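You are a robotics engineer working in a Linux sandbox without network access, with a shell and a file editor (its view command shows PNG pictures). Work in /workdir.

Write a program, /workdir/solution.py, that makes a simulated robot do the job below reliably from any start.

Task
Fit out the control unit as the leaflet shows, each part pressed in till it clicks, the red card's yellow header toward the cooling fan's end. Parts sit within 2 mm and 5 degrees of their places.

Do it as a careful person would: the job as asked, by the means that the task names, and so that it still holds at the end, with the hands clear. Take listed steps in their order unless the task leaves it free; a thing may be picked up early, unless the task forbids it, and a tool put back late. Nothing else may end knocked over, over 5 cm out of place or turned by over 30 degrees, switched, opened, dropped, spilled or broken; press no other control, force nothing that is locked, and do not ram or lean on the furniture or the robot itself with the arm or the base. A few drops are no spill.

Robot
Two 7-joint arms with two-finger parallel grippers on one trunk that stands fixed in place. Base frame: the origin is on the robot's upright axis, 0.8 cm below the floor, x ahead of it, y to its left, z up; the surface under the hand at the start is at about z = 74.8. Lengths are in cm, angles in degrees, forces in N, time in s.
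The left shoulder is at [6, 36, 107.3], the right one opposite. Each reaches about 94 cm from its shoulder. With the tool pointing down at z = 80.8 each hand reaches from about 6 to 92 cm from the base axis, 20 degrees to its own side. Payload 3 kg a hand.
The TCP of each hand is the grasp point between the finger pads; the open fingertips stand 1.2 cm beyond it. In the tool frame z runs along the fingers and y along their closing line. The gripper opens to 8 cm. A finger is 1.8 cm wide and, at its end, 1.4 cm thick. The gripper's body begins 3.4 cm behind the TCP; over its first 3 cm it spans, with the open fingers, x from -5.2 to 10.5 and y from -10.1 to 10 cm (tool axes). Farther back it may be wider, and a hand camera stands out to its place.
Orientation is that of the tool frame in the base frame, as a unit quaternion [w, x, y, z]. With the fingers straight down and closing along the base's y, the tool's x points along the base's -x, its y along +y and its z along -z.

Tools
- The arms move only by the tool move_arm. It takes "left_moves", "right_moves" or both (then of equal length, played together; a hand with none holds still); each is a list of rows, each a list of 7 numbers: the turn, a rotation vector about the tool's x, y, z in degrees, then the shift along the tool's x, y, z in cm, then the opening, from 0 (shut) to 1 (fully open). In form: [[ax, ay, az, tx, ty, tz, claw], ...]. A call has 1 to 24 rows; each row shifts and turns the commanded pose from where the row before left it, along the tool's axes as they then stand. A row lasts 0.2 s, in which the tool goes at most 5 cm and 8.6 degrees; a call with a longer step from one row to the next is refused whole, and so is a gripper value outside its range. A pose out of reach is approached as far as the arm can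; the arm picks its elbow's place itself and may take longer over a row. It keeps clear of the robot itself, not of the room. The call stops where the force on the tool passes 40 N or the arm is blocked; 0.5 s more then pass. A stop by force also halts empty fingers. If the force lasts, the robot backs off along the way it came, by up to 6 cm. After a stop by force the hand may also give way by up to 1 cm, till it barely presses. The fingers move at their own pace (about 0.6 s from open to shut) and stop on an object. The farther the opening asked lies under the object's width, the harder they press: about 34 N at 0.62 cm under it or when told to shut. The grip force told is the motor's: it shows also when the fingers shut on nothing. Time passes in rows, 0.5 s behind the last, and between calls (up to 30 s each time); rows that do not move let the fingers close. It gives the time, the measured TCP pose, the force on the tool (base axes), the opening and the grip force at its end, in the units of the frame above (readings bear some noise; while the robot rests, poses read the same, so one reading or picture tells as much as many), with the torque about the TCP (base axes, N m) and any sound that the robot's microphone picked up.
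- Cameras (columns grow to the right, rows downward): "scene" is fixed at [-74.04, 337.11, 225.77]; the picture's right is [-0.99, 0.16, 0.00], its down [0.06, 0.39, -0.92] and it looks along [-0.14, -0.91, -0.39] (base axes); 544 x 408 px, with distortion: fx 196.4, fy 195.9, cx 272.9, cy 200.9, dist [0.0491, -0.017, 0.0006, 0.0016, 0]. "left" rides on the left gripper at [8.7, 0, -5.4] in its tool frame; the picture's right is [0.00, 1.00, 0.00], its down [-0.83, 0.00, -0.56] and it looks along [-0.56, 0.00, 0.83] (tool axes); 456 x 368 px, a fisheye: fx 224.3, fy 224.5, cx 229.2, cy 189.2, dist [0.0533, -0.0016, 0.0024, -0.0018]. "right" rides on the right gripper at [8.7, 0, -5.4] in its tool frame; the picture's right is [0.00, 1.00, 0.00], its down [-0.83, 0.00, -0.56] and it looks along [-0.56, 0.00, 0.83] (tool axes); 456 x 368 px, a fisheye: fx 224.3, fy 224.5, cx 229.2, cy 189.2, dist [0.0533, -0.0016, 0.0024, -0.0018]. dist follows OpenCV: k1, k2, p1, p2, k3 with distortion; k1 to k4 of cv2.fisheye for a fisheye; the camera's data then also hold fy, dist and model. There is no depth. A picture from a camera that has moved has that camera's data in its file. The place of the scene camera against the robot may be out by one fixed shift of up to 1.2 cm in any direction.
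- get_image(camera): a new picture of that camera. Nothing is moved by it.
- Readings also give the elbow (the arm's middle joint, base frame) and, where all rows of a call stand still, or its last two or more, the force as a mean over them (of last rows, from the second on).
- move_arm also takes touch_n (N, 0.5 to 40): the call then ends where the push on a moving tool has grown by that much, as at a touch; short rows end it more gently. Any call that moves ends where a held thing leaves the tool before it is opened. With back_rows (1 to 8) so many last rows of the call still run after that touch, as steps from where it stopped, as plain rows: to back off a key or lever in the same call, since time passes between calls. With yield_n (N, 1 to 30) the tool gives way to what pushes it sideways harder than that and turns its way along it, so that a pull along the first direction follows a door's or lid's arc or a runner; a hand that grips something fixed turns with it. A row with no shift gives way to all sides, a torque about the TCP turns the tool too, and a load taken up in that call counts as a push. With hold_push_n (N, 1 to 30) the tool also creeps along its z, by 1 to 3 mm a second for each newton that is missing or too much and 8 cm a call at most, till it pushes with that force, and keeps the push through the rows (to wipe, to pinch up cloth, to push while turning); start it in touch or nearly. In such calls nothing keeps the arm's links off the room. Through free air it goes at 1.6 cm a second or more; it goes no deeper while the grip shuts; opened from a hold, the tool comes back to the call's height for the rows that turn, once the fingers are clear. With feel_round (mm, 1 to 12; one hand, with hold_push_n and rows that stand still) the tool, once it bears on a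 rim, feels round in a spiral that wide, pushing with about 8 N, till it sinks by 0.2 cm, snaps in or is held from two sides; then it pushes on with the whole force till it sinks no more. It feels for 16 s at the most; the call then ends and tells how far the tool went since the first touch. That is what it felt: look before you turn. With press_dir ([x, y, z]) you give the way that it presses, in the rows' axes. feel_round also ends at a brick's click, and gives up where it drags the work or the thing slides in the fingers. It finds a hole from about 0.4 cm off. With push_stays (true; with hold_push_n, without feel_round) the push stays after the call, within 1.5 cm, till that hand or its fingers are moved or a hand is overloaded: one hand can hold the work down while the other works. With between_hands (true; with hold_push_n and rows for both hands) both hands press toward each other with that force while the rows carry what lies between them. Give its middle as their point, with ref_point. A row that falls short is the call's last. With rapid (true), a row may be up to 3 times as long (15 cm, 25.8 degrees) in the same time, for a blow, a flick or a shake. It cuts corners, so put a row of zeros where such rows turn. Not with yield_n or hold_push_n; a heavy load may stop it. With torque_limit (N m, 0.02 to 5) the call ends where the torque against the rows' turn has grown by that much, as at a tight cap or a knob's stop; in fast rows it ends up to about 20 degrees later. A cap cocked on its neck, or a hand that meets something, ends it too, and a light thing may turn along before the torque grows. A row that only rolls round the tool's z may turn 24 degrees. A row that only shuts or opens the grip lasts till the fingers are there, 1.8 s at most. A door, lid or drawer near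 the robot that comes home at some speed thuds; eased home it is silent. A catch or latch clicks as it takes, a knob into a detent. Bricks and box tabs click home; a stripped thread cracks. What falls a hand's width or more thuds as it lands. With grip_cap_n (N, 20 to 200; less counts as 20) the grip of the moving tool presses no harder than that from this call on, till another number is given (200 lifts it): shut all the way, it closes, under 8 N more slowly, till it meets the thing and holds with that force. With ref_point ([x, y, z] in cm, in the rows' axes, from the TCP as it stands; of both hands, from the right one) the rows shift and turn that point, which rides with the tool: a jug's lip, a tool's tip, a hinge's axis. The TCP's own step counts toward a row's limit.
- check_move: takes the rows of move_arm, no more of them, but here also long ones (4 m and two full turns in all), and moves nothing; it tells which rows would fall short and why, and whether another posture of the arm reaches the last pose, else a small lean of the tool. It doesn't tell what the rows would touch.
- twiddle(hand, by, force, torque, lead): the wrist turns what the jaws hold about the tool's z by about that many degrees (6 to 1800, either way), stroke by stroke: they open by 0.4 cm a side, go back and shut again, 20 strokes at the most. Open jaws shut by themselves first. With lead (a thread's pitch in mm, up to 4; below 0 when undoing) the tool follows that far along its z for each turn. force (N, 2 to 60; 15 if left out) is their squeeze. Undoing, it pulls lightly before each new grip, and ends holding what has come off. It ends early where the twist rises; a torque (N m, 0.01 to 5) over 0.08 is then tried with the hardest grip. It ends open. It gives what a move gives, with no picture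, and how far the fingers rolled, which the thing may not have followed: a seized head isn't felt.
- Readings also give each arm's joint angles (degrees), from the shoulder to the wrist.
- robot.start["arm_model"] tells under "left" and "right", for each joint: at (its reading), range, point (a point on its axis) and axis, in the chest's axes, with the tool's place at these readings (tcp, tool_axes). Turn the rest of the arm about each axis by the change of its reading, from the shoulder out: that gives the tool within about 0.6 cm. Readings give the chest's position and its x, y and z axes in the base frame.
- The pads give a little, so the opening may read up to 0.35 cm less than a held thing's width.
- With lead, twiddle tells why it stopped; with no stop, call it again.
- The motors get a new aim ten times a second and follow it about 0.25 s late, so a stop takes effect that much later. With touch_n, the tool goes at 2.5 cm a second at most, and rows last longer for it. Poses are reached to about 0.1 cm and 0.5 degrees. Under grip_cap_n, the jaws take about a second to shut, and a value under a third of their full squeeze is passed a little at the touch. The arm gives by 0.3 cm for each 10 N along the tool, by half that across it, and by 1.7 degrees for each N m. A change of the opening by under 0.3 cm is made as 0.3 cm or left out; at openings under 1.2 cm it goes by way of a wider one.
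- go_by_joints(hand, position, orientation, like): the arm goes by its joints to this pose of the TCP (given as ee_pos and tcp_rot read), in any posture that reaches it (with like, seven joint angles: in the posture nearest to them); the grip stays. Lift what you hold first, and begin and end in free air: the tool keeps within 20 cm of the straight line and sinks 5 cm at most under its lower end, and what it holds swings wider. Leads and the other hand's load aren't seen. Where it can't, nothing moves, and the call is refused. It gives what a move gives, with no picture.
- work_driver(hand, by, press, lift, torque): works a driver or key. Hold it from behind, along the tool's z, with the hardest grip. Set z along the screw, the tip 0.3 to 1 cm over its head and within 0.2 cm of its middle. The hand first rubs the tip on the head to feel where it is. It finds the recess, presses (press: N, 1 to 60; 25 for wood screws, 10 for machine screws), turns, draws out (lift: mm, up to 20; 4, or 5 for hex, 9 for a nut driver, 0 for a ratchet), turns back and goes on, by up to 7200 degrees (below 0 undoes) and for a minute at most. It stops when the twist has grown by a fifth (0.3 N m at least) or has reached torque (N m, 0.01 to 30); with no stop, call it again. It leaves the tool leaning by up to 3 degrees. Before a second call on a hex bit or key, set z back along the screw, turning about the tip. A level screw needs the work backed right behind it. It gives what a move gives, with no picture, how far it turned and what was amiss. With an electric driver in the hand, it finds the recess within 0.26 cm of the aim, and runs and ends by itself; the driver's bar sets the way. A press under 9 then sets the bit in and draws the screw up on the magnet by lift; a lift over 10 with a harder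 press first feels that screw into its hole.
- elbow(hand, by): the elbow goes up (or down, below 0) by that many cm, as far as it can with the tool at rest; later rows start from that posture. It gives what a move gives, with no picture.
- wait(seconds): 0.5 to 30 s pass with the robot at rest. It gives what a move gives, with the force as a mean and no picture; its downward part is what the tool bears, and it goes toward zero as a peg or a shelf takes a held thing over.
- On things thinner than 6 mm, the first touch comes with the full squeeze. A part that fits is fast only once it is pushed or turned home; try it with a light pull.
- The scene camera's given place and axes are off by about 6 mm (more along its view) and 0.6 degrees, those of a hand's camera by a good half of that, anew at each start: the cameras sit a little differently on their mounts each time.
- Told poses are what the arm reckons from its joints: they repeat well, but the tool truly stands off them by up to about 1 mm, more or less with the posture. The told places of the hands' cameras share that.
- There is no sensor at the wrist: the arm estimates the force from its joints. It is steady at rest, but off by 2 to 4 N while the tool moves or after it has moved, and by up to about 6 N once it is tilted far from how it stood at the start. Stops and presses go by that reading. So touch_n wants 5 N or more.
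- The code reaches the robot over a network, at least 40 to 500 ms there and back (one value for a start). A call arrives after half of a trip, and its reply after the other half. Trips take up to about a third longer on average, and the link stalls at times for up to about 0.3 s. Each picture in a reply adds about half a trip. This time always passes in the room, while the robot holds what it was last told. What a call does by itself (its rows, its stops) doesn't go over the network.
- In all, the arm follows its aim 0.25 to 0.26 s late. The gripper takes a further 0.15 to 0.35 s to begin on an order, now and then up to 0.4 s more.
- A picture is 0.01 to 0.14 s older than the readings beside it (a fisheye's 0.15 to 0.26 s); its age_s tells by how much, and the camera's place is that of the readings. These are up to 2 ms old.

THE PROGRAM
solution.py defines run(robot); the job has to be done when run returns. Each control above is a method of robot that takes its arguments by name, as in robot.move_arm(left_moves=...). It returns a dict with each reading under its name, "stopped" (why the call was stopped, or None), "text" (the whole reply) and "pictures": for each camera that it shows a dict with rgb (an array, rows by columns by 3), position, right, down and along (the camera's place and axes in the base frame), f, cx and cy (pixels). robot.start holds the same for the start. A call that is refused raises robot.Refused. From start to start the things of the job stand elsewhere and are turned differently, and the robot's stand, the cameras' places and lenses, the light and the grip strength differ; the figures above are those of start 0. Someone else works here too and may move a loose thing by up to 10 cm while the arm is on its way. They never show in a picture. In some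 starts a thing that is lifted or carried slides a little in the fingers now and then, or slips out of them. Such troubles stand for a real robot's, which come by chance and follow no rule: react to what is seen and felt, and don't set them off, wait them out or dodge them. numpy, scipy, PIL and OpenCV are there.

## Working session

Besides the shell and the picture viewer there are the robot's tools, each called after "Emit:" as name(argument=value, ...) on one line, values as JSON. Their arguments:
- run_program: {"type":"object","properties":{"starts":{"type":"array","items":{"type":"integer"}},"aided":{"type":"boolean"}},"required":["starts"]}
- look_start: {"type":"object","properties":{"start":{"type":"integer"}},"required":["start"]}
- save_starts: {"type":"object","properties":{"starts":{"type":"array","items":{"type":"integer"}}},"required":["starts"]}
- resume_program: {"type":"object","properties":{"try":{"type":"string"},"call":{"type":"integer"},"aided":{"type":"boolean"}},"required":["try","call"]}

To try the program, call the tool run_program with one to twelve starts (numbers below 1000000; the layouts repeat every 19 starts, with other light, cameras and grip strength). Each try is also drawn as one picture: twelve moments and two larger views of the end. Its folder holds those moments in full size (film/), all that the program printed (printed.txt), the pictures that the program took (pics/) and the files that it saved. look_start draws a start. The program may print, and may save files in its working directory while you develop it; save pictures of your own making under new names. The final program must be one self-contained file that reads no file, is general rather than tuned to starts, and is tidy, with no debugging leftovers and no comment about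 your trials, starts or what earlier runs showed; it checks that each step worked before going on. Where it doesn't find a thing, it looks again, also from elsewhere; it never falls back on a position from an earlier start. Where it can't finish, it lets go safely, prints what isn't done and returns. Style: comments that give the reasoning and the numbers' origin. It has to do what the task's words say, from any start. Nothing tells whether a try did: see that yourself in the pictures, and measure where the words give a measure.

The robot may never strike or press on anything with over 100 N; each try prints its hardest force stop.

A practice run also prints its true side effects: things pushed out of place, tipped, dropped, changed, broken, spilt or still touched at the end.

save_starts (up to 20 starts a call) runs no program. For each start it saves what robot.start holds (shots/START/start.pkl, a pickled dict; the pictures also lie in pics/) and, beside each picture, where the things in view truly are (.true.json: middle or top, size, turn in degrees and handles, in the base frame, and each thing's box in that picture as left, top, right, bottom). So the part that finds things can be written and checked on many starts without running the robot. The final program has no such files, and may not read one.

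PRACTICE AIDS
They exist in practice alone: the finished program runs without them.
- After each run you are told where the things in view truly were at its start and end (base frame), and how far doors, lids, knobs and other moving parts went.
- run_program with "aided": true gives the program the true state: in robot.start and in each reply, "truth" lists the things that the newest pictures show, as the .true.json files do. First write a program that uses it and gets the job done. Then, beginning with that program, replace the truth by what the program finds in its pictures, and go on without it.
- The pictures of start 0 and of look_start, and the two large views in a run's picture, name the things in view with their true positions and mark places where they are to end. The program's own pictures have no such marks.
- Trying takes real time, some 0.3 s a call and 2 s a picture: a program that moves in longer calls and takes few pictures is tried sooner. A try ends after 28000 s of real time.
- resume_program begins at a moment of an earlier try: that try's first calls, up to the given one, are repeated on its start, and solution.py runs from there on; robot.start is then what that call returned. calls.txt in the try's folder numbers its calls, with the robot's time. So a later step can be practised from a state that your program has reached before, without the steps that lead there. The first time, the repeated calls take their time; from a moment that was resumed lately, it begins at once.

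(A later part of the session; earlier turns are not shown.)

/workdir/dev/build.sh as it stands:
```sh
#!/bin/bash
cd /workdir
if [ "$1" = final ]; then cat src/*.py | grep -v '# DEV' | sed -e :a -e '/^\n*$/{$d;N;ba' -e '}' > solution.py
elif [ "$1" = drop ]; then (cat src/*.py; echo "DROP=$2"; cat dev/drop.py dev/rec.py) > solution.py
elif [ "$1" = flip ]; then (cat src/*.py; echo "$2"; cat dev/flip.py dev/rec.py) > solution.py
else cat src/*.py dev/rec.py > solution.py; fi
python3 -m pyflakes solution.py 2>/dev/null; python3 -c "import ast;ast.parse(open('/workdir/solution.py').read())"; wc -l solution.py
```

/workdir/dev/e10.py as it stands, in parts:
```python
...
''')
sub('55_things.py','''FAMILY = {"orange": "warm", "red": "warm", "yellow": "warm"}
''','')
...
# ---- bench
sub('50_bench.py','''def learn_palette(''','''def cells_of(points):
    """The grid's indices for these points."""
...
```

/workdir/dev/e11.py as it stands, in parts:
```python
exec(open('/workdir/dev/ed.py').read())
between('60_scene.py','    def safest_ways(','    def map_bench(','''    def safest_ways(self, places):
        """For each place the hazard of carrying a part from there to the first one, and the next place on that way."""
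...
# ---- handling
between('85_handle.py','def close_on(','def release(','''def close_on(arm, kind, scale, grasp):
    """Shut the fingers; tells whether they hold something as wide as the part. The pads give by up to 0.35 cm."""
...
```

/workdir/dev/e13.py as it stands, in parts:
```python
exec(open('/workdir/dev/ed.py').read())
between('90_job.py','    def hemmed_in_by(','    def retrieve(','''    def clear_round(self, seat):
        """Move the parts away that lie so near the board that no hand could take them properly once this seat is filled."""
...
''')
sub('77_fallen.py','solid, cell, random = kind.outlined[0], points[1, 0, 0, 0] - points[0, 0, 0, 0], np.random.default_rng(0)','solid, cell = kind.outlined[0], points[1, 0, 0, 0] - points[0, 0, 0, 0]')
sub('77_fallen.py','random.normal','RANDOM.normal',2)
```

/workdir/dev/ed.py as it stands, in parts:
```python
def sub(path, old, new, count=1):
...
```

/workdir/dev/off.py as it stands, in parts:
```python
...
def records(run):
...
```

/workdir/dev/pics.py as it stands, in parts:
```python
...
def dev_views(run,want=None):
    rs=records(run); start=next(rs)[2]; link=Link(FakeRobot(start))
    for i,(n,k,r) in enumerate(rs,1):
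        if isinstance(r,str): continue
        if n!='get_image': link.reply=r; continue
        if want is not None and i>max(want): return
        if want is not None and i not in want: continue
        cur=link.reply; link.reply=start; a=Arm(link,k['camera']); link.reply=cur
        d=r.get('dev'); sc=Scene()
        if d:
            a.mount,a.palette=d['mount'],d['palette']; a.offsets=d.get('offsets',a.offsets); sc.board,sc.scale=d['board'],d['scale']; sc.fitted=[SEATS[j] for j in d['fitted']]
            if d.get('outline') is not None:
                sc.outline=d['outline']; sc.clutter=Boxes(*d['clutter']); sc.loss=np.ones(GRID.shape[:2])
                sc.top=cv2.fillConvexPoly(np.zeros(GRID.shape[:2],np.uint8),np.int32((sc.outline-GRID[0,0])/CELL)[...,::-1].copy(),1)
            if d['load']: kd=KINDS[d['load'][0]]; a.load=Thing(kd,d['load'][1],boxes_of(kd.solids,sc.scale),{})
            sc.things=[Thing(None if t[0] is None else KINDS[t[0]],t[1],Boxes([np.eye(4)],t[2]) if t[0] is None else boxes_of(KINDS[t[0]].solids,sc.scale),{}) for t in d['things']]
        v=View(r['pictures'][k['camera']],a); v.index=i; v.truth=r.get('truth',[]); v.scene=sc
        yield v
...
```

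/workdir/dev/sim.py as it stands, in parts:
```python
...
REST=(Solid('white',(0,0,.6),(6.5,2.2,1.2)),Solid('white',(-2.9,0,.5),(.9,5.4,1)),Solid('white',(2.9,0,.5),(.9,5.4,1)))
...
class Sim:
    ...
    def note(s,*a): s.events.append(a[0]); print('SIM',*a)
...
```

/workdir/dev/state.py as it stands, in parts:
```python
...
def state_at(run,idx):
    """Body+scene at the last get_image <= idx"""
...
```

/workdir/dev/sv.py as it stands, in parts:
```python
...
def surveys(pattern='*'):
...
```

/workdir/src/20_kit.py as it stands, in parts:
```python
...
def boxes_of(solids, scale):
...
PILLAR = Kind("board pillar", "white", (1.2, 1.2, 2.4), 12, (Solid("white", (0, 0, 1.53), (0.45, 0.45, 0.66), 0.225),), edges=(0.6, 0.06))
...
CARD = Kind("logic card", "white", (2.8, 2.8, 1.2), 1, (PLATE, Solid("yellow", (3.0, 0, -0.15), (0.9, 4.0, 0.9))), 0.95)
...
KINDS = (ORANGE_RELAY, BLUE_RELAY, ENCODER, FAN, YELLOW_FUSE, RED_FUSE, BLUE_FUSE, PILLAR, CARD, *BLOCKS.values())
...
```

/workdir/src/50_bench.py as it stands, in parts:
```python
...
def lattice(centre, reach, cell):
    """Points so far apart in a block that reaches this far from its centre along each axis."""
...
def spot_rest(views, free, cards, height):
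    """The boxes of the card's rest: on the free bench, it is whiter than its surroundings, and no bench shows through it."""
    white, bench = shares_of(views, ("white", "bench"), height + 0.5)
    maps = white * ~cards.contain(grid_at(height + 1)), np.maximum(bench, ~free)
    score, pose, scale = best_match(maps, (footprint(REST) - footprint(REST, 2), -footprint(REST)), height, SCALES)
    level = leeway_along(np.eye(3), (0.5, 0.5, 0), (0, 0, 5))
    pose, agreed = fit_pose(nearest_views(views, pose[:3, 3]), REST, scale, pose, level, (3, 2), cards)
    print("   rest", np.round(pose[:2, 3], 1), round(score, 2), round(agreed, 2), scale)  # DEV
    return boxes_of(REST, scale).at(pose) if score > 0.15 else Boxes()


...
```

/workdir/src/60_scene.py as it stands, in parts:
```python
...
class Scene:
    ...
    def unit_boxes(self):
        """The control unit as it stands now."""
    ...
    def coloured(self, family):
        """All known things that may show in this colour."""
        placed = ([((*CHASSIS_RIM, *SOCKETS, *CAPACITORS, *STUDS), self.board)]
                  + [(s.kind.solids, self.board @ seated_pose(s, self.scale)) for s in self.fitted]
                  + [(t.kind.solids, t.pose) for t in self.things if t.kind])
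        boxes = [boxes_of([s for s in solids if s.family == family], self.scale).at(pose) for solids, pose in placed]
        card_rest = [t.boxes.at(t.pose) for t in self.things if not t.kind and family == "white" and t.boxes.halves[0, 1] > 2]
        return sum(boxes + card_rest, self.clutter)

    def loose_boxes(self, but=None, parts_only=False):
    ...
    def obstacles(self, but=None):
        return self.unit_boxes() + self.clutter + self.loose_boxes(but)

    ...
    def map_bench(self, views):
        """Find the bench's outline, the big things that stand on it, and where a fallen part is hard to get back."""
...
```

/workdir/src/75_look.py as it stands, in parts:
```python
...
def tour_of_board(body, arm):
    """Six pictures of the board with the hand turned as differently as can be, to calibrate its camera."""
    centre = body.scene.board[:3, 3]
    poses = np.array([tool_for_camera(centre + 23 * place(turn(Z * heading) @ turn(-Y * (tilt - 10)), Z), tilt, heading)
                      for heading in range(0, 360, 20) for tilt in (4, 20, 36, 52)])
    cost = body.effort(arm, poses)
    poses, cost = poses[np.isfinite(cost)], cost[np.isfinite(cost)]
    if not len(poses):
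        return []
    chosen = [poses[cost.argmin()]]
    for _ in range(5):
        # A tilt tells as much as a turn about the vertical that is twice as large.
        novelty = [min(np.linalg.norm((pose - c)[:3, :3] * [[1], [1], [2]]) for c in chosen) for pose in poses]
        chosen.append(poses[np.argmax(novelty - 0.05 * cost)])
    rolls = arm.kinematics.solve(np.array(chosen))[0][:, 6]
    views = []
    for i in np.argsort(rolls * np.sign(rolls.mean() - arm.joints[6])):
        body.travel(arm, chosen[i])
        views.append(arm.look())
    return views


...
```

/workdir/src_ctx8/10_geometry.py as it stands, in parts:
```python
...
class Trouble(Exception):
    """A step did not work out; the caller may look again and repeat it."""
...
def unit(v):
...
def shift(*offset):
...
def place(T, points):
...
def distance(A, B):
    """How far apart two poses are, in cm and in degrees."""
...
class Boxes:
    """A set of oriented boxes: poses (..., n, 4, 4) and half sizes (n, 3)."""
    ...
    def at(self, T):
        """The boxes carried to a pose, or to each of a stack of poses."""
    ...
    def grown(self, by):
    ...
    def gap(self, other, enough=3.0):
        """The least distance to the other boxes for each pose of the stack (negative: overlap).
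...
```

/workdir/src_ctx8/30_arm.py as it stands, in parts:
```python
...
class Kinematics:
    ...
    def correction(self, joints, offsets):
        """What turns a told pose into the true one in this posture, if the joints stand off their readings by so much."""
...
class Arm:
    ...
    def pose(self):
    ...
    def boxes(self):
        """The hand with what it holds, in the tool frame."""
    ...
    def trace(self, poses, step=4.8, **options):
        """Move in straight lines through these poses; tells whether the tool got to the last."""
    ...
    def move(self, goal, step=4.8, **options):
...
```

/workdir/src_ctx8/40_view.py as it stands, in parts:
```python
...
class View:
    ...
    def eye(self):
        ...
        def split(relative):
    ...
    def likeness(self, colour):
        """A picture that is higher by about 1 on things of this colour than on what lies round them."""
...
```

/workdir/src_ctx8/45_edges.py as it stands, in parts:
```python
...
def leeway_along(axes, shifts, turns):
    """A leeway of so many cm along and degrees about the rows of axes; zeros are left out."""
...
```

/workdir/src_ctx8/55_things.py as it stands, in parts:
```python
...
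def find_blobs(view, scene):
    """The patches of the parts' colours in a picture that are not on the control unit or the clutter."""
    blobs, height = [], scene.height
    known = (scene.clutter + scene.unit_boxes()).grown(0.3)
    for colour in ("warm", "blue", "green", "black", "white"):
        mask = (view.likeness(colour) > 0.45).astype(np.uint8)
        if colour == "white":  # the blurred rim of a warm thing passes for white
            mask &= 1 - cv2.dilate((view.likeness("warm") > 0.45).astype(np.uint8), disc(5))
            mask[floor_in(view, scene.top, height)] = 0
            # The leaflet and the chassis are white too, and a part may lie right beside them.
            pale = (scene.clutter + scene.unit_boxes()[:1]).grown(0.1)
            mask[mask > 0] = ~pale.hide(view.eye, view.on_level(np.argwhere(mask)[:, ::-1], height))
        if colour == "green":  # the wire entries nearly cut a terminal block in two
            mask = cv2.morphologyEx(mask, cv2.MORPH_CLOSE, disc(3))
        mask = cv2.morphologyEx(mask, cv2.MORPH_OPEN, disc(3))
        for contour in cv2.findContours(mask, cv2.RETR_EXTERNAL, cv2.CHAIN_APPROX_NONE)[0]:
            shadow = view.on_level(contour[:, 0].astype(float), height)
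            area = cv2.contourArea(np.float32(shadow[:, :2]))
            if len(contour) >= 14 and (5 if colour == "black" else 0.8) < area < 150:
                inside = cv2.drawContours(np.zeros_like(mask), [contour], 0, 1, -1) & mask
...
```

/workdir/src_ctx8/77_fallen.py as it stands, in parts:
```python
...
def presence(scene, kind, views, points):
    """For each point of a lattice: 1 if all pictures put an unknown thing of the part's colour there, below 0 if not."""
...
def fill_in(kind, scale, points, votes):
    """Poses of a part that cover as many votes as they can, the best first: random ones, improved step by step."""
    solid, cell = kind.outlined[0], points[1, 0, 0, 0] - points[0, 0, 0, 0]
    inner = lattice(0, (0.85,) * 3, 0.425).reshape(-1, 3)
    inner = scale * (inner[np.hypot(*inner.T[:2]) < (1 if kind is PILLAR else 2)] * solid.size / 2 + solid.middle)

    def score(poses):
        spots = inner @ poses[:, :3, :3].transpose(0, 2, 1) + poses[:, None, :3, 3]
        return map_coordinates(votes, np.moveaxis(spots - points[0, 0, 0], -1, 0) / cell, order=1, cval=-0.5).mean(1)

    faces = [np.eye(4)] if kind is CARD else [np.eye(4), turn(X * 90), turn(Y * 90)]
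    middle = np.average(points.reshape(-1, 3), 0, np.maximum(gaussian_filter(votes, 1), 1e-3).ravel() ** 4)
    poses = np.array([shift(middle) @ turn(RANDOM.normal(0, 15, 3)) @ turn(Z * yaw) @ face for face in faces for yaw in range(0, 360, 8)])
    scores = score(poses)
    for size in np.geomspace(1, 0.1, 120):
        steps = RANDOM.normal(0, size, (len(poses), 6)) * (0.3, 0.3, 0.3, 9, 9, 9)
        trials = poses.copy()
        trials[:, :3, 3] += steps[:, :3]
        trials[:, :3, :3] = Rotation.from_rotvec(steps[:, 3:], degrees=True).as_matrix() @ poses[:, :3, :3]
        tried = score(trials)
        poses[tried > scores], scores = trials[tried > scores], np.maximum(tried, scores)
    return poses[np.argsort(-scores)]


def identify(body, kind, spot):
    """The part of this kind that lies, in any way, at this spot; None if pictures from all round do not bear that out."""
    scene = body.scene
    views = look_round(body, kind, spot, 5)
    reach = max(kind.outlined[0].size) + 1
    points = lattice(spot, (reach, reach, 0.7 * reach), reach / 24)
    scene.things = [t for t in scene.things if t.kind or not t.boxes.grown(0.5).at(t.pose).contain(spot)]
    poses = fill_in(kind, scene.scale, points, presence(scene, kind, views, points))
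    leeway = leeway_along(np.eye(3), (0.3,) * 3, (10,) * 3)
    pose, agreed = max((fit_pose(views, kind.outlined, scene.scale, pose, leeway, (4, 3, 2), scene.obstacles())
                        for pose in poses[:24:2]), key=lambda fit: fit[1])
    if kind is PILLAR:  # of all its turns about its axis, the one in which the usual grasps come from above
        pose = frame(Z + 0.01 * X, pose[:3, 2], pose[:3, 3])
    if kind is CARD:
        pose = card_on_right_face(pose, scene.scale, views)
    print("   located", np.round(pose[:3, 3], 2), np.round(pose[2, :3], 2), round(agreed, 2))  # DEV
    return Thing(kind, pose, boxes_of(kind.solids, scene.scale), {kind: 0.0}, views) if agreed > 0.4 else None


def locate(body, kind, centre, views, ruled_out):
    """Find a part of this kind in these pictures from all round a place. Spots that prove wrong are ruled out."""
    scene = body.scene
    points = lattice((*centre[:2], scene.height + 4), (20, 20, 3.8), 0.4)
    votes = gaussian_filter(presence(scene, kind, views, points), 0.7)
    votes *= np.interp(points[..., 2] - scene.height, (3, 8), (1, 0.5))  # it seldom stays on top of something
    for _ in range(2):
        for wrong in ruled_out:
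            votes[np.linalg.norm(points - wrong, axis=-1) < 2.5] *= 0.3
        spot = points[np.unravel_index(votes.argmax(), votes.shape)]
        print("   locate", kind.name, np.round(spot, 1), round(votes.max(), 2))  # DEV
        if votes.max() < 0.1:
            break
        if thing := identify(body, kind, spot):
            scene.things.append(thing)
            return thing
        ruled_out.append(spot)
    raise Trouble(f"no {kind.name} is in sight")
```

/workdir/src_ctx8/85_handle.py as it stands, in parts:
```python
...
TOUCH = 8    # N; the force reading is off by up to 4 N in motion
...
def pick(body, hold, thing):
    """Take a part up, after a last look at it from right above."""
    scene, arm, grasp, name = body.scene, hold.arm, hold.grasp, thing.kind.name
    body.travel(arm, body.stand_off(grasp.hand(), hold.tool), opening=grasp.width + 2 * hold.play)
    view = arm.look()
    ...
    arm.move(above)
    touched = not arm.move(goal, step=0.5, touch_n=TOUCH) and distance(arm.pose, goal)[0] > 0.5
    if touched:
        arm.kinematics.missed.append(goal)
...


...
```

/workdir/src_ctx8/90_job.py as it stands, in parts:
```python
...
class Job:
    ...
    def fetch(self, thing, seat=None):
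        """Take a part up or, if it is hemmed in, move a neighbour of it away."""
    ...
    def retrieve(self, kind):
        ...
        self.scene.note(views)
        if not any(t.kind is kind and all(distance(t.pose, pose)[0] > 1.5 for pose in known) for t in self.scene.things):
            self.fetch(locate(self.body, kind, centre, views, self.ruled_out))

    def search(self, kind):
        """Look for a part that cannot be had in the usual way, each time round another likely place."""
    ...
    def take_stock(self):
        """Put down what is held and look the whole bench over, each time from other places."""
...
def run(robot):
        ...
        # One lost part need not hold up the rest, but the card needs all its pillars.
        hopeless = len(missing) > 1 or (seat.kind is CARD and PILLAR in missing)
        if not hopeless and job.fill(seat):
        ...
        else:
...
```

```bash
cd /workdir && cat > /tmp/e1.py <<'E'
exec(open('/workdir/dev/ed.py').read())
sub('50_bench.py','''    return boxes_of(REST, scale).at(pose) if score > 0.15 else Boxes()
''','''    found = score > 0.15 and agreed > 0.3  # a rest that shows whole scores 0.6
    return boxes_of(REST, scale).grown(0.2).at(pose) if found else Boxes()
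''')
sub('55_things.py','''    known = (scene.clutter + scene.unit_boxes()).grown(0.3)
    for colour in ("warm", "blue", "green", "black", "white"):
        mask = (view.likeness(colour) > 0.45).astype(np.uint8)
''','''    for colour in ("warm", "blue", "green", "black", "white"):
        known = (scene.clutter + scene.unit_boxes()).grown(0.3)
        mask = (view.likeness(colour) > 0.45).astype(np.uint8)
''')
sub('55_things.py','''            # The leaflet and the chassis are white too, and a part may lie right beside them.
            pale = (scene.clutter + scene.unit_boxes()[:1]).grown(0.1)
''','''            # The leaflet, the chassis and the card's rest are white too, and a part may lie right beside them.
            pale = (scene.clutter + scene.unit_boxes()[:1] + scene.rest).grown(0.1)
            known += scene.rest.grown(0.3)
''')
sub('60_scene.py','''        return sum(boxes + card_rest, self.clutter)''','''        return sum(boxes + moved_rest, self.clutter + self.rest if family == "white" else self.clutter)''')
sub('60_scene.py','''        card_rest = [t.boxes''','''        moved_rest = [t.boxes''')
sub('60_scene.py','''return self.unit_boxes() + self.clutter + self.loose_boxes(but)''','''return self.unit_boxes() + self.clutter + self.rest + self.loose_boxes(but)''')
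sub('77_fallen.py','''    """Poses of a part that cover as many votes as they can, the best first: random ones, improved step by step."""''',
'''    """Poses in which the votes bear a part out, the best first: random ones, improved step by step."""''')
sub('77_fallen.py','''    return poses[np.argsort(-scores)]''','''    return poses[np.argsort(-scores)][:np.sum(scores > 0.2)]''')
sub('77_fallen.py','''    leeway = leeway_along(np.eye(3), (0.3,) * 3, (10,) * 3)
''','''    if not len(poses):
        return None
    leeway = leeway_along(np.eye(3), (0.3,) * 3, (10,) * 3)
''')
E
python3 /tmp/e1.py; cat dev/rec.py | grep -n clutter; grep -n "clutter\|rest" dev/sim.py | head -20; cat src/57_marks.py
```

```text
26:                    outline=sc.outline,clutter=(sc.clutter.poses,sc.clutter.halves)))
24:        s.parts=[]; s.rest=shift(0,0,-50); s.arms={}
25:        s.rest=s.scatter(boxes_of(REST,k),np.eye(4),False)
38:    def fixed(s): return sum((Boxes.spanning([(-3.5,3.5,-3.5,3.5,0,7)]).at(T) for T in s.spools),boxes_of([CHASSIS,*SOCKETS,*CAPACITORS,*STUDS],s.k).at(s.board)+s.leafbox+boxes_of(REST,s.k).at(s.rest))
43:                and boxes.at(P).gap(s.fixed())>.3 and boxes.at(P).gap(s.loose(but)+boxes_of(REST,s.k).at(s.rest))>1.9)
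167:        for x in REST: draw(x,s.rest,s.k)
# ------------------------------------------------------- which end is the top

def marks_of(kind):
    """What tells a part's top: a tone, spots that have it, spots that don't, and the way their face looks."""
    def spots(xs, ys, zs):
        return np.array(list(itertools.product(xs, ys, zs)), float)

    x, y, z = np.array(kind.size) / 2
    if kind.ways:  # wire entries on both sides, above the middle
        entries = 0.762 * (np.arange(kind.ways) - (kind.ways - 1) / 2)
        return [("dark", spots(entries, [side * y], (0.4, 0.5, 0.6)), spots(entries, [side * y], (-0.5, -0.2)), side * Y)
                for side in (-1, 1)]
    if kind is PILLAR:  # the pin, which shows from all round, but not from an end
        return [("white", spots([0], [0], (1.5, 1.6, 1.7)), spots([0], [0], (-1.6, -1.7, -1.8)), None)]
    if kind is CARD:  # the yellow header, against the chips at the other end
        return [("pale", spots([3], (-1, 0, 1), [0.3]), spots([-3], (-1, 0, 1), [-0.5]), Z)]
    if kind is FAN:  # the hub, against the frame's corners; underneath it is as black as they are
        return [("pale", spots((-0.2, 0.2), (-0.2, 0.2), [z]), spots((-1.55, 1.55), (-1.55, 1.55), [z]), Z)]
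    across = np.linspace(-0.55, 0.55, 7) * x  # the rating, printed across the top
    return [("dark" if kind.colour in ("white", "yellow") else "pale",
             spots(across, (-0.12, 0, 0.12), [z]), spots(across, (-0.7, -0.55, 0.55, 0.7), [z]), Z)]


def facing_marks(kind, pose, scale, eye):
    """The marks that face the eye, with their spots in the base frame."""
    for tone, marked, plain, normal in marks_of(kind):
        toward = unit(eye - place(pose, scale * marked.mean(0))) @ pose[:3, :3]
        if abs(toward[2]) < 0.5 if normal is None else toward @ normal > 0.33:
            yield tone, place(pose, scale * marked), place(pose, scale * plain)


def mark_strengths(kind, pose, scale, view, blockers):
    """How clearly the picture shows each of the marks that this pose puts in its view."""
    return [np.subtract(*(view.sample(view.likeness(tone), view.pixels(p)).mean() for p in (marked, plain)))
            for tone, marked, plain in facing_marks(kind, pose, scale, view.eye)
            if view.sees(np.vstack([marked, plain]), blockers).all()]


def telling_strength(kind):
    """A blank face gives 0.05 at the most, faint print 0.15, wire entries about 0.5 and the other marks more."""
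    return 0.4 if kind in (PILLAR, CARD, FAN) else 0.25 if kind.ways else 0.11


def card_on_right_face(pose, scale, views):
    """The card's outline is the same from both faces. It lies face down if the pictures show red in place of its can."""
    can = place(pose, [scale * CARD.size[2] / 2 * Z])
    face_down = np.median([view.sample(view.likeness("warm"), view.pixels(can)) for view in views]) > 0.6
    return pose @ shift(2 * scale * np.array(PLATE.middle)) @ turn(X * 180) if face_down else pose


def lookalike_poses(kind, pose):
    """The poses that differ in how the part would go into its socket, but hardly in its outline."""
    if kind is CARD:
        return [pose, pose @ turn(Z * 180)]
    if kind is PILLAR and abs(pose[2, 2]) > 0.9:  # it cannot stand on its pin
        return [pose]
    x, y, z = kind.size
    quarters = [turn(axis * 90) for axis, a, b in ((X, y, z), (Y, x, z)) if abs(a - b) < 0.3]
    return [pose @ quarter @ flip for quarter in [np.eye(4)] + quarters for flip in (np.eye(4), turn(X * 180))]
```

```bash
cd /workdir && grep -n "^REST" dev/sim.py; sed -i '/^REST *=/d' dev/sim.py; sed -i 's/clutter=(sc.clutter.poses,sc.clutter.halves))/clutter=(sc.clutter.poses,sc.clutter.halves),rest=(sc.rest.poses,sc.rest.halves))/' dev/rec.py; sed -i "s/sc.clutter=Boxes(\*d\['clutter'\]);/sc.clutter=Boxes(*d['clutter']); sc.rest=Boxes(*d['rest']) if 'rest' in d else Boxes();/" dev/pics.py; cat > dev/t87.py <<'E'
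exec(open('/workdir/dev/sv.py').read())
import re,builtins
for run in sys.argv[1:]:
    L=open(f'/workdir/runs/{run}/log.txt').read()
    slips=[(int(a),b) for a,b in re.findall(r'\[(\d+)\] Looking for it: the (.*) slipped',L)]
    if not slips: continue
    print=lambda *a,**k:None
    for name,s0,vs in surveys(run+'_002?'): s0.map_bench(vs)
    print=builtins.print
    ids=[i for i,(n,k,r) in enumerate(records(run)) if n=='get_image']
    groups=[[i for i in ids if i>a][:4] for a,_ in slips]
    allv={v.index:v for v in dev_views(run,sum(groups,[]))}
    out=[]
    for (a,name),g in zip(slips,groups):
        views=[allv[i] for i in g]; sc=views[-1].scene; sc.rest=s0.rest; kind=[k for k in KINDS if k.name==name][0]
        sc.things=[t for t in sc.things if t.kind or t.boxes.at(t.pose).gap(sc.rest)>0]
        A=np.array([np.eye(3)-np.outer(d,d) for d in (v.pose[:3,2] for v in views)]); centre=np.mean([v.eye for v in views],0)
        known=[t.pose for t in sc.things if t.kind is kind]; sc.note(views)
        new=[round(t.misfits.get(kind,9),1) for t in sc.things if t.kind is kind and all(distance(t.pose,p)[0]>1.5 for p in known)]
        points = lattice((*centre[:2], sc.height + 4), (20, 20, 3.8), 0.4)
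        votes = gaussian_filter(presence(sc, kind, views, points), 0.7)
        votes *= np.interp(points[..., 2] - sc.height, (3, 8), (1, 0.5))
        out.append(f"{a} {name.split()[-1]} {[float(x) for x in new]} {votes.max():.2f}")
    print(run[:3],run[9:],' ; '.join(out),flush=True)
E
ls runs | grep -E '^02[2367]' | xargs -n4 -P2 python3 dev/t87.py 2>&1 | sort
```

```text
9:REST=(Solid('white',(0,0,.6),(6.5,2.2,1.2)),Solid('white',(-2.9,0,.5),(.9,5.4,1)),Solid('white',(2.9,0,.5),(.9,5.4,1)))
022 125 192 module [1.0] 0.12 ; 403 pillar [0.7] 0.10
022 134 395 fuse [] -0.01
022 150 208 relay [0.5] -0.00 ; 393 fuse [0.4] 0.14
022 158 293 fan [0.9] 0.64
023 75 147 relay [] 1.00 ; 189 relay [] 1.00 ; 232 relay [] 1.00 ; 398 fan [0.8] 0.35 ; 491 fan [1.1] 0.44
026 158 527 block [0.5] 0.10
026 160 182 module [1.0] 0.08
026 162 112 relay [0.8] -0.02 ; 597 pillar [] 0.90
026 163 78 relay [1.2] 0.00 ; 586 block [0.3] -0.03
026 167 375 pillar [0.6] 0.04 ; 614 block [0.6] 0.16
026 75 148 relay [0.7] -0.01
027 168 86 relay [0.5] -0.00 ; 186 relay [0.3] -0.00 ; 362 fuse [] 0.64 ; 476 fuse [0.2] 0.04 ; 555 fuse [0.4] -0.02 ; 630 pillar [] 0.94 ; 738 pillar [] 0.75
027 169 80 fuse [0.8] -0.00 ; 118 relay [0.6] -0.01 ; 223 relay [0.7] -0.01 ; 427 fuse [] 1.00 ; 516 fuse [0.3] 0.11 ; 596 fuse [0.4] 0.04 ; 671 fuse [0.7] -0.06 ; 1060 block [0.7] 0.42 ; 1095 block [] 0.32
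027 170 409 fuse [] 0.50 ; 590 pillar [1.0] 0.40
027 171 125 relay [0.5] 0.06 ; 313 fuse [] 1.00 ; 530 pillar [] 0.40
027 172 216 module [0.3] 0.15 ; 277 fan [0.4] 0.75 ; 338 fuse [0.4] 0.04 ; 756 block [0.8] 0.23
027 173 126 relay [0.4] -0.01 ; 235 module [] 0.98 ; 374 fuse [0.5] 0.05 ; 491 fuse [] 0.94 ; 603 pillar [0.7] 0.89 ; 666 pillar [] 0.35 ; 1516 pillar [] 0.90
```

```bash
cd /workdir && cat > /tmp/e1.py <<'E'
exec(open('/workdir/dev/ed.py').read())
sub('90_job.py','''        if not any(t.kind is kind and all(distance(t.pose, pose)[0] > 1.5 for pose in known) for t in self.scene.things):
            self.fetch(locate(self.body, kind, centre, views, self.ruled_out))
''','''        seen = any(t.kind is kind and all(distance(t.pose, pose)[0] > 1.5 for pose in known) for t in self.scene.things)
        # Much is white here, so what newly passes for a pillar need not be the one that fell.
        if thing := (kind is PILLAR or not seen) and locate(self.body, kind, centre, views, self.ruled_out):
            self.fetch(thing)
        elif not seen:
            self.take_stock()
''')
sub('90_job.py','''        self.fetch(locate(self.body, kind, centre, views, self.ruled_out))

''','''        thing = locate(self.body, kind, centre, views, self.ruled_out)
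        if not thing:
            raise Trouble(f"no {kind.name} is in sight")
        self.fetch(thing)

''')
sub('77_fallen.py','''    raise Trouble(f"no {kind.name} is in sight")''','''    return None''')
sub('77_fallen.py','''"""Find a part of this kind in these pictures from all round a place. Spots that prove wrong are ruled out."""''','''"""A part of this kind in these pictures from all round a place, or None. Spots that prove wrong are ruled out."""''')
sub('90_job.py','hopeless = len(missing) > 1 or','hopeless = sum(kind is not CARD for kind in missing) > 1 or')
E
python3 /tmp/e1.py; python3 dev/calls.py 027_start171 0 900 | grep -i "stopped" | grep -v "changed by" | cut -c1-200; grep -c . runs/027_start171/calls.txt; grep STOP runs/027_start171/log.txt | cut -c1-200; cat src/30_arm.py | sed -n 95,230p
```

```text
92 move r 4 {'hold_push_n': 30, 'feel_round': 4} t 213.2 [55.5, -1.75, 80.85] F [-1.1, 2.0, 0.8] o 2.93 snap stopped in row 4 (right hand): the force on the tool passed its limit at 40 N (the readings
179 move r 4 {'hold_push_n': 30, 'feel_round': 4} t 450.7 [56.14, 3.14, 81.54] F [1.8, 1.7, 0.8] o 2.91  stopped in row 4 (right hand): it sank and bears again, or is held from two sides; the commande
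214 move r 4 {'hold_push_n': 30, 'feel_round': 4} t 538.5 [57.05, 7.74, 80.65] F [0.6, 0.7, 0.4] o 2.93 snap stopped in row 4 (right hand): it sank and bears again, or is held from two sides; the comm
249 move l 4 {'hold_push_n': 30, 'feel_round': 4} t 626.0 [57.91, 13.52, 81.2] F [-1.0, -3.3, -1.2] o 4.45  stopped in row 4 (left hand): it sank and bears again, or is held from two sides; the comman
396 move r 4 {'hold_push_n': 30, 'feel_round': 4} t 975.3 [61.85, -3.56, 79.52] F [-1.0, 0.3, 1.9] o 2.72 snap stopped in row 4 (right hand): it sank and bears again, or is held from two sides; the co
430 move r 4 {'hold_push_n': 30, 'feel_round': 4} t 1056.9 [62.49, 0.29, 79.42] F [2.2, 1.3, 2.8] o 2.72 snap stopped in row 4 (right hand): it sank and bears again, or is held from two sides; the com
444 move l 16 {'touch_n': 8} t 1090.5 [44.8, 20.5, 76.04] F [0.5, -1.0, -1.3] o 3.97  stopped in row 16 (left hand): the force on the tool passed its limit at 40 N (the readings are from after the
467 move r 4 {'hold_push_n': 30, 'feel_round': 4} t 1146.7 [63.09, 3.99, 79.7] F [0.0, -1.1, 2.2] o 2.7 snap stopped in row 4 (right hand): it sank and bears again, or is held from two sides; the comm
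631 move l 4 {'hold_push_n': 30, 'feel_round': 4} t 1525.6 [66.16, 10.65, 79.25] F [-1.7, -2.6, 1.1] o 1.22 snap stopped in row 4 (left hand): it sank and bears again, or is held from two sides; the c
765 move r 4 {'hold_push_n': 30, 'feel_round': 4} t 1852.7 [70.6, 4.43, 79.26] F [1.0, -0.6, 1.7] o 4.24 snap stopped in row 4 (right hand): it sank and bears again, or is held from two sides; the com
857 move l 4 {'hold_push_n': 30, 'feel_round': 4} t 2077.0 [73.06, 19.27, 79.3] F [0.2, -1.3, -4.2] o 1.52 snap stopped in row 4 (left hand): it sank and bears again, or is held from two sides; the co
860
        for missed in self.missed:  # within some 10 cm or 40 degrees
            strain += 20 * np.maximum(1 - np.linalg.norm((poses - missed) * (1, 1, 1, 0.1), axis=(1, 2)), 0)[:, None]
        return joints.reshape(-1, 3, 7)[np.arange(len(poses)), strain.argmin(1)], strain.min(1)


class Arm:
    """One arm with its gripper and camera. All calls to the robot go through here."""

    def __init__(self, link, side):
        self.link, self.side = link, side
        self.sign = 1 if side == "left" else -1
        self.kinematics = Kinematics(link.robot.start, side)
        self.shoulder = self.kinematics.points[0]
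        self.claw = 1.0
        self.mount = np.zeros(6)       # the camera's true place against its told one
        self.offsets = np.zeros(7)     # the joints' true angles against their told ones
        self.correction = np.eye(4)    # what these offsets come to in the present posture
        self.aim = self.pose           # the commanded pose, from which rows count
        self.told_mount = inverse(self.pose) @ told_pose(link.robot.start["pictures"][side])
        self.palette = None
        self.load = None               # the Thing in the fingers, its pose in the tool frame

    def reading(self, name):
        return self.link.reply[f"{self.side}_{name}"]

    @property
    def pose(self):
        w, x, y, z = self.reading("tcp_rot")
        T = shift(self.reading("ee_pos"))
        T[:3, :3] = Rotation.from_quat([x, y, z, w]).as_matrix()
        return self.correction @ T

    @property
    def joints(self):
        return np.array(self.reading("joint angles"), float)

    @property
    def opening(self):
        return self.reading("opening")

    def boxes(self):
        """The hand with what it holds, in the tool frame."""
        hand = padded_hand(max(self.opening, 8 * self.claw))
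        return hand + self.load.boxes.at(self.load.pose) if self.load else hand

    def rows(self, start, goal, step=4.8, count=1):
        """Rows for a straight move; a row may go 5 cm and 8.6 degrees."""
        way = difference(start, goal)
        count = int(max(count, np.ceil(np.linalg.norm(way[:3]) / step), np.ceil(np.linalg.norm(way[3:]) / 8.3)))
        return [[float(v) for v in (*way[3:] / count, *way[:3] @ turn(way[3:] * i / count)[:3, :3] / count, self.claw)]
                for i in range(count)]

    def check_load(self):
        if self.load and "left the tool" in (self.link.reply["stopped"] or ""):
            self.link.call("wait", seconds=1.0)  # for the fingers to shut, and the part to come to rest
        if self.load and self.opening < 0.3:
            lost, self.load = self.load, None
            raise Slip(lost.kind, place(self.pose, lost.pose[:3, 3]))

    def arrive(self, goal):
        """Note the new commanded pose, which after a stop lies where the tool got to; tells whether that is the goal."""
        before, self.correction = self.correction, self.kinematics.correction(self.joints, self.offsets)
        goal = self.correction @ inverse(before) @ goal
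        off, stopped = distance(goal, self.pose), self.link.reply["stopped"]
        self.aim = goal if not stopped and (off < (0.3, 1.2)).all() else self.pose
        self.check_load()
        return not stopped and (off < (0.5, 2.5)).all()

    def trace(self, poses, step=4.8, **options):
        """Move in straight lines through these poses; tells whether the tool got to the last."""
        rows = [row for a, b in zip([self.aim, *poses], poses) for row in self.rows(a, b, step)]
        for i in range(0, len(rows), 24):
            if self.link.call("move_arm", **{self.side + "_moves": rows[i:i + 24]}, **options)["stopped"]:
                break
        return self.arrive(poses[-1])

    def move(self, goal, step=4.8, **options):
        return self.trace([goal], step, **options)

    def stay(self, rows=1, **options):
        """Rows that stand still: for the fingers to move or the tool to press."""
        self.link.call("move_arm", **{self.side + "_moves": [[0.0] * 6 + [self.claw]] * rows}, **options)
        self.arrive(self.pose if options else self.aim)

    def grip(self, opening):
        claw = float(np.clip(opening / 8, 0, 1))
        if claw != self.claw:
            self.claw = claw
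            self.stay()

    def swing(self, goal, joints):
        """Go by the joints to this pose and posture; tells whether the tool got there."""
        told = inverse(self.correction) @ goal
        x, y, z, w = Rotation.from_matrix(told[:3, :3]).as_quat().tolist()
        try:
            self.link.call("go_by_joints", hand=self.side, position=told[:3, 3].tolist(), orientation=[w, x, y, z],
                           like=joints.tolist())
        except self.link.robot.Refused:
            return False
        return self.arrive(goal)

    def look(self):
        self.link.call("wait", seconds=0.7)  # the arm settles, and a picture is up to 0.26 s old
        self.check_load()
        return View(self.link.robot.get_image(camera=self.side)["pictures"][self.side], self)


class Link:
    """Keeps the robot's latest readings and counts the clicks it has heard."""

    def __init__(self, robot):
        self.robot, self.reply, self.clicks = robot, robot.start, 0

    def call(self, control, **arguments):
        self.reply = getattr(self.robot, control)(**arguments)
        sound = str(self.reply.get("heard") or "")
        self.clicks += "snap" in sound or "click" in sound
        return self.reply


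def move_together(goals):
    """Move both arms at once in straight lines; goals maps each arm to its pose."""
    count = max(len(arm.rows(arm.aim, goal)) for arm, goal in goals.items())
    rows = {arm.side + "_moves": arm.rows(arm.aim, goal, count=count) for arm, goal in goals.items()}
    link = next(iter(goals)).link
    for i in range(0, count, 24):
        if link.call("move_arm", **{name: r[i:i + 24] for name, r in rows.items()})["stopped"]:
            break
    return all([arm.arrive(goal) for arm, goal in goals.items()])


def tool_for_camera(eye, tilt, heading):
    """The tool pose that puts the camera at the eye, looking so far off the vertical toward this heading."""
    return shift(eye) @ turn(Z * heading) @ turn(-Y * tilt) @ frame(Y, -Z) @ inverse(CAMERA)
```

```bash
cd /workdir && python3 dev/calls.py 027_start171 440 447 | cut -c1-100; python3 - <<'E'
exec(open('/workdir/dev/state.py').read())
for i,(n,k,r) in enumerate(records('027_start171')):
    if i in (444,92): print(r['stopped']); print(r['left_tcp_rot'])
body,arm,v=state_at('027_start171',444); print(body.scene.height, body.scene.scale, arm.kinematics.correction(arm.joints,v.arm.offsets)[:3,3])
import re,collections
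for run in sorted(os.listdir('runs')):
    if not re.match('02[236]',run): continue
    for i,(n,k,r) in enumerate(records(run)):
        if isinstance(r,dict) and 'passed its limit' in (r.get('stopped') or ''): print(run,i,[x for x in k if 'moves' not in x])
E
```

```text
440 move l 18 {} t 1082.7 [44.77, 20.48, 83.67] F [-0.2, 0.0, -0.6] o 3.97  
441 wait r 0 {} t 1084.3 [54.0, -57.92, 104.11] F [1.7, 1.3, 0.5] o 3.91  
442 image left
443 move l 1 {} t 1086.1 [44.77, 20.48, 83.66] F [-0.2, 0.1, -0.6] o 3.97  
444 move l 16 {'touch_n': 8} t 1090.5 [44.8, 20.5, 76.04] F [0.5, -1.0, -1.3] o 3.97  stopped in row
445 move l 1 {} t 1092.0 [44.79, 20.51, 76.04] F [0.3, -0.9, -1.3] o 2.72  
446 move l 4 {} t 1093.8 [44.78, 20.56, 83.78] F [-0.6, -1.6, -1.6] o 2.72  
447 wait r 0 {} t 1095.4 [54.0, -57.92, 104.11] F [1.1, 0.9, -0.1] o 3.91  
stopped in row 4 (right hand): the force on the tool passed its limit at 40 N (the readings are from after the stop); the commanded pose is now the measured one
[0.0, -0.001, 1.0, 0.001]
stopped in row 16 (left hand): the force on the tool passed its limit at 40 N (the readings are from after the stop); the commanded pose is now the measured one
[0.001, 0.238, 0.971, -0.001]
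74.75348366968295 1.0743569219915237 [ 0.13 -0.05 -0.02]
```

```bash
cd /workdir && cat > /tmp/e1.py <<'E'
exec(open('/workdir/dev/ed.py').read())
sub('85_handle.py','''    touched = not arm.move(goal, step=0.5, touch_n=TOUCH) and distance(arm.pose, goal)[0] > 0.5
''','''    way = [shift(short * unit((above - goal)[:3, 3])) @ goal for short in (0.45, 0.3, 0.15, 0)]  # slowly, so near the bench
    touched = not arm.trace(way, step=0.5, touch_n=TOUCH) and distance(arm.pose, goal)[0] > 0.5
''')
E
python3 /tmp/e1.py; dev/build.sh; (python3 dev/sv.py '01*' > /tmp/a.txt &  python3 dev/sv.py '02*' > /tmp/b.txt; wait); cat /tmp/a.txt /tmp/b.txt | sed 's/   rest [^|]*$//' | tr -d '\n' | tr '|' '\n' | grep -E 'MISSING|\+ [a-z0-9]+[0-9] ' | sed 's/^ //; s/ o [0-9]* $//' | tr '\n' '|'; echo; cat /tmp/a.txt /tmp/b.txt | grep -o 'rest .*' | awk '$(NF-1)<=0.33 || $(NF-2)<=0.2'
```

```text
2321 solution.py
015_21_0013 + pillar1|015_29_0013 + card1|017_32_0266 + card1|017_33_0021 + pillar1|017_33_0152 + pillar1|017_33_0600 + pillar1|017_34_0021 + pillar1|017_34_0155 + pillar2|017_34_0212 + pillar1|017_34_0247 + pillar2|017_35_0021 + pillar1|017_36_0471 + pillar1|017_38_0622 + card1|017_39_0021 + pillar1|017_41_0021 + pillar1 card1|017_41_0166 + card2|017_45_0097 + pillar1|017_45_0670 + pillar1|017_50_0021 + fuse1 card1|018_51_0131 + card2|018_52_0021 + pillar1|018_52_0159 + pillar1|018_52_0212 + fuse1|018_52_0473 + pillar1|018_52_0570 + pillar1|018_52_0656 + pillar1|018_53_0021 + pillar1|018_53_0274 + pillar2|018_55_0021 + fuse1|018_55_0658 + card1 fuse1|022_105_0021 + card1|022_107_0021 + card1|022_110_0021 + pillar1|022_110_0138 + pillar1|022_125_0021 + pillar1|022_134_0433 MISSING fuse1 + pillar1|022_134_0454 MISSING fuse1 + |022_134_0490 MISSING fuse1 + |022_134_0511 MISSING fuse1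 + fuse1|022_134_0548 MISSING fuse1 + |022_134_0569 MISSING fuse1 + pillar2|022_134_0621 MISSING fuse1 + fuse1|022_134_0642 MISSING fuse1 + |022_134_0678 MISSING fuse1 + pillar1|022_134_0699 MISSING fuse1 + |022_134_0735 MISSING fuse1 + pillar1|022_134_0756 MISSING fuse1 + pillar2|022_134_0790 MISSING fuse1 + pillar1|022_134_0811 MISSING fuse1 + |022_142_0439 + fuse2|022_150_0021 + fuse1|022_150_0609 + pillar1|022_158_0085 MISSING 2-way1 + 4-way1|023_58_0021 + pillar1|023_58_0452 + pillar4|023_64_0093 + fuse1 pillar2 fuse1|023_75_0474 + pillar2|026_160_0021 + pillar1 module1|026_162_0021 + card1|026_163_0021 + fuse1|026_164_0021 + card1|026_164_0475 + pillar1 card1 module1|026_165_0021 + fuse1|026_165_0101 + fuse2 card1|027_168_0958 MISSING pillar1 + |027_168_1014 MISSING pillar1 + |027_168_1078 MISSING pillar1 + fuse1|027_168_1134 MISSING pillar1 + |027_168_1255 MISSING pillar1 + |027_168_1316 MISSING pillar1 + |027_169_0021 + pillar1|027_173_0736 MISSING pillar1 + |027_173_0806 MISSING pillar2 + |027_173_0922 MISSING pillar2 + |027_173_1032 MISSING pillar1 + |027_173_1097 MISSING pillar1 + |027_173_1118 MISSING pillar1 + |027_173_1223 MISSING pillar1 + |027_173_1263 + module1|027_173_1303 MISSING pillar1 + |027_173_1350 MISSING pillar1 + |027_173_1416 MISSING pillar1 + module1|027_173_1461 MISSING pillar1 + |027_173_1591 MISSING pillar1 + |027_173_1612 MISSING pillar1 + module1|027_173_1709 MISSING pillar1 + |027_173_1764 MISSING pillar1 + |027_173_1785 + pillar1|
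rest [102.  -55.9] 0.3 0.11 0.92
```

```bash
cd /workdir && (timeout 500 python3 dev/sim.py 516 > /tmp/a.txt & timeout 500 python3 dev/sim.py 1531 > /tmp/b.txt; wait); cat /tmp/a.txt /tmp/b.txt; dev/build.sh
```

```text
516 ok 683 152s slip slip | 
1531 ok 859 328s slip slip slip slip | 
2321 solution.py
```

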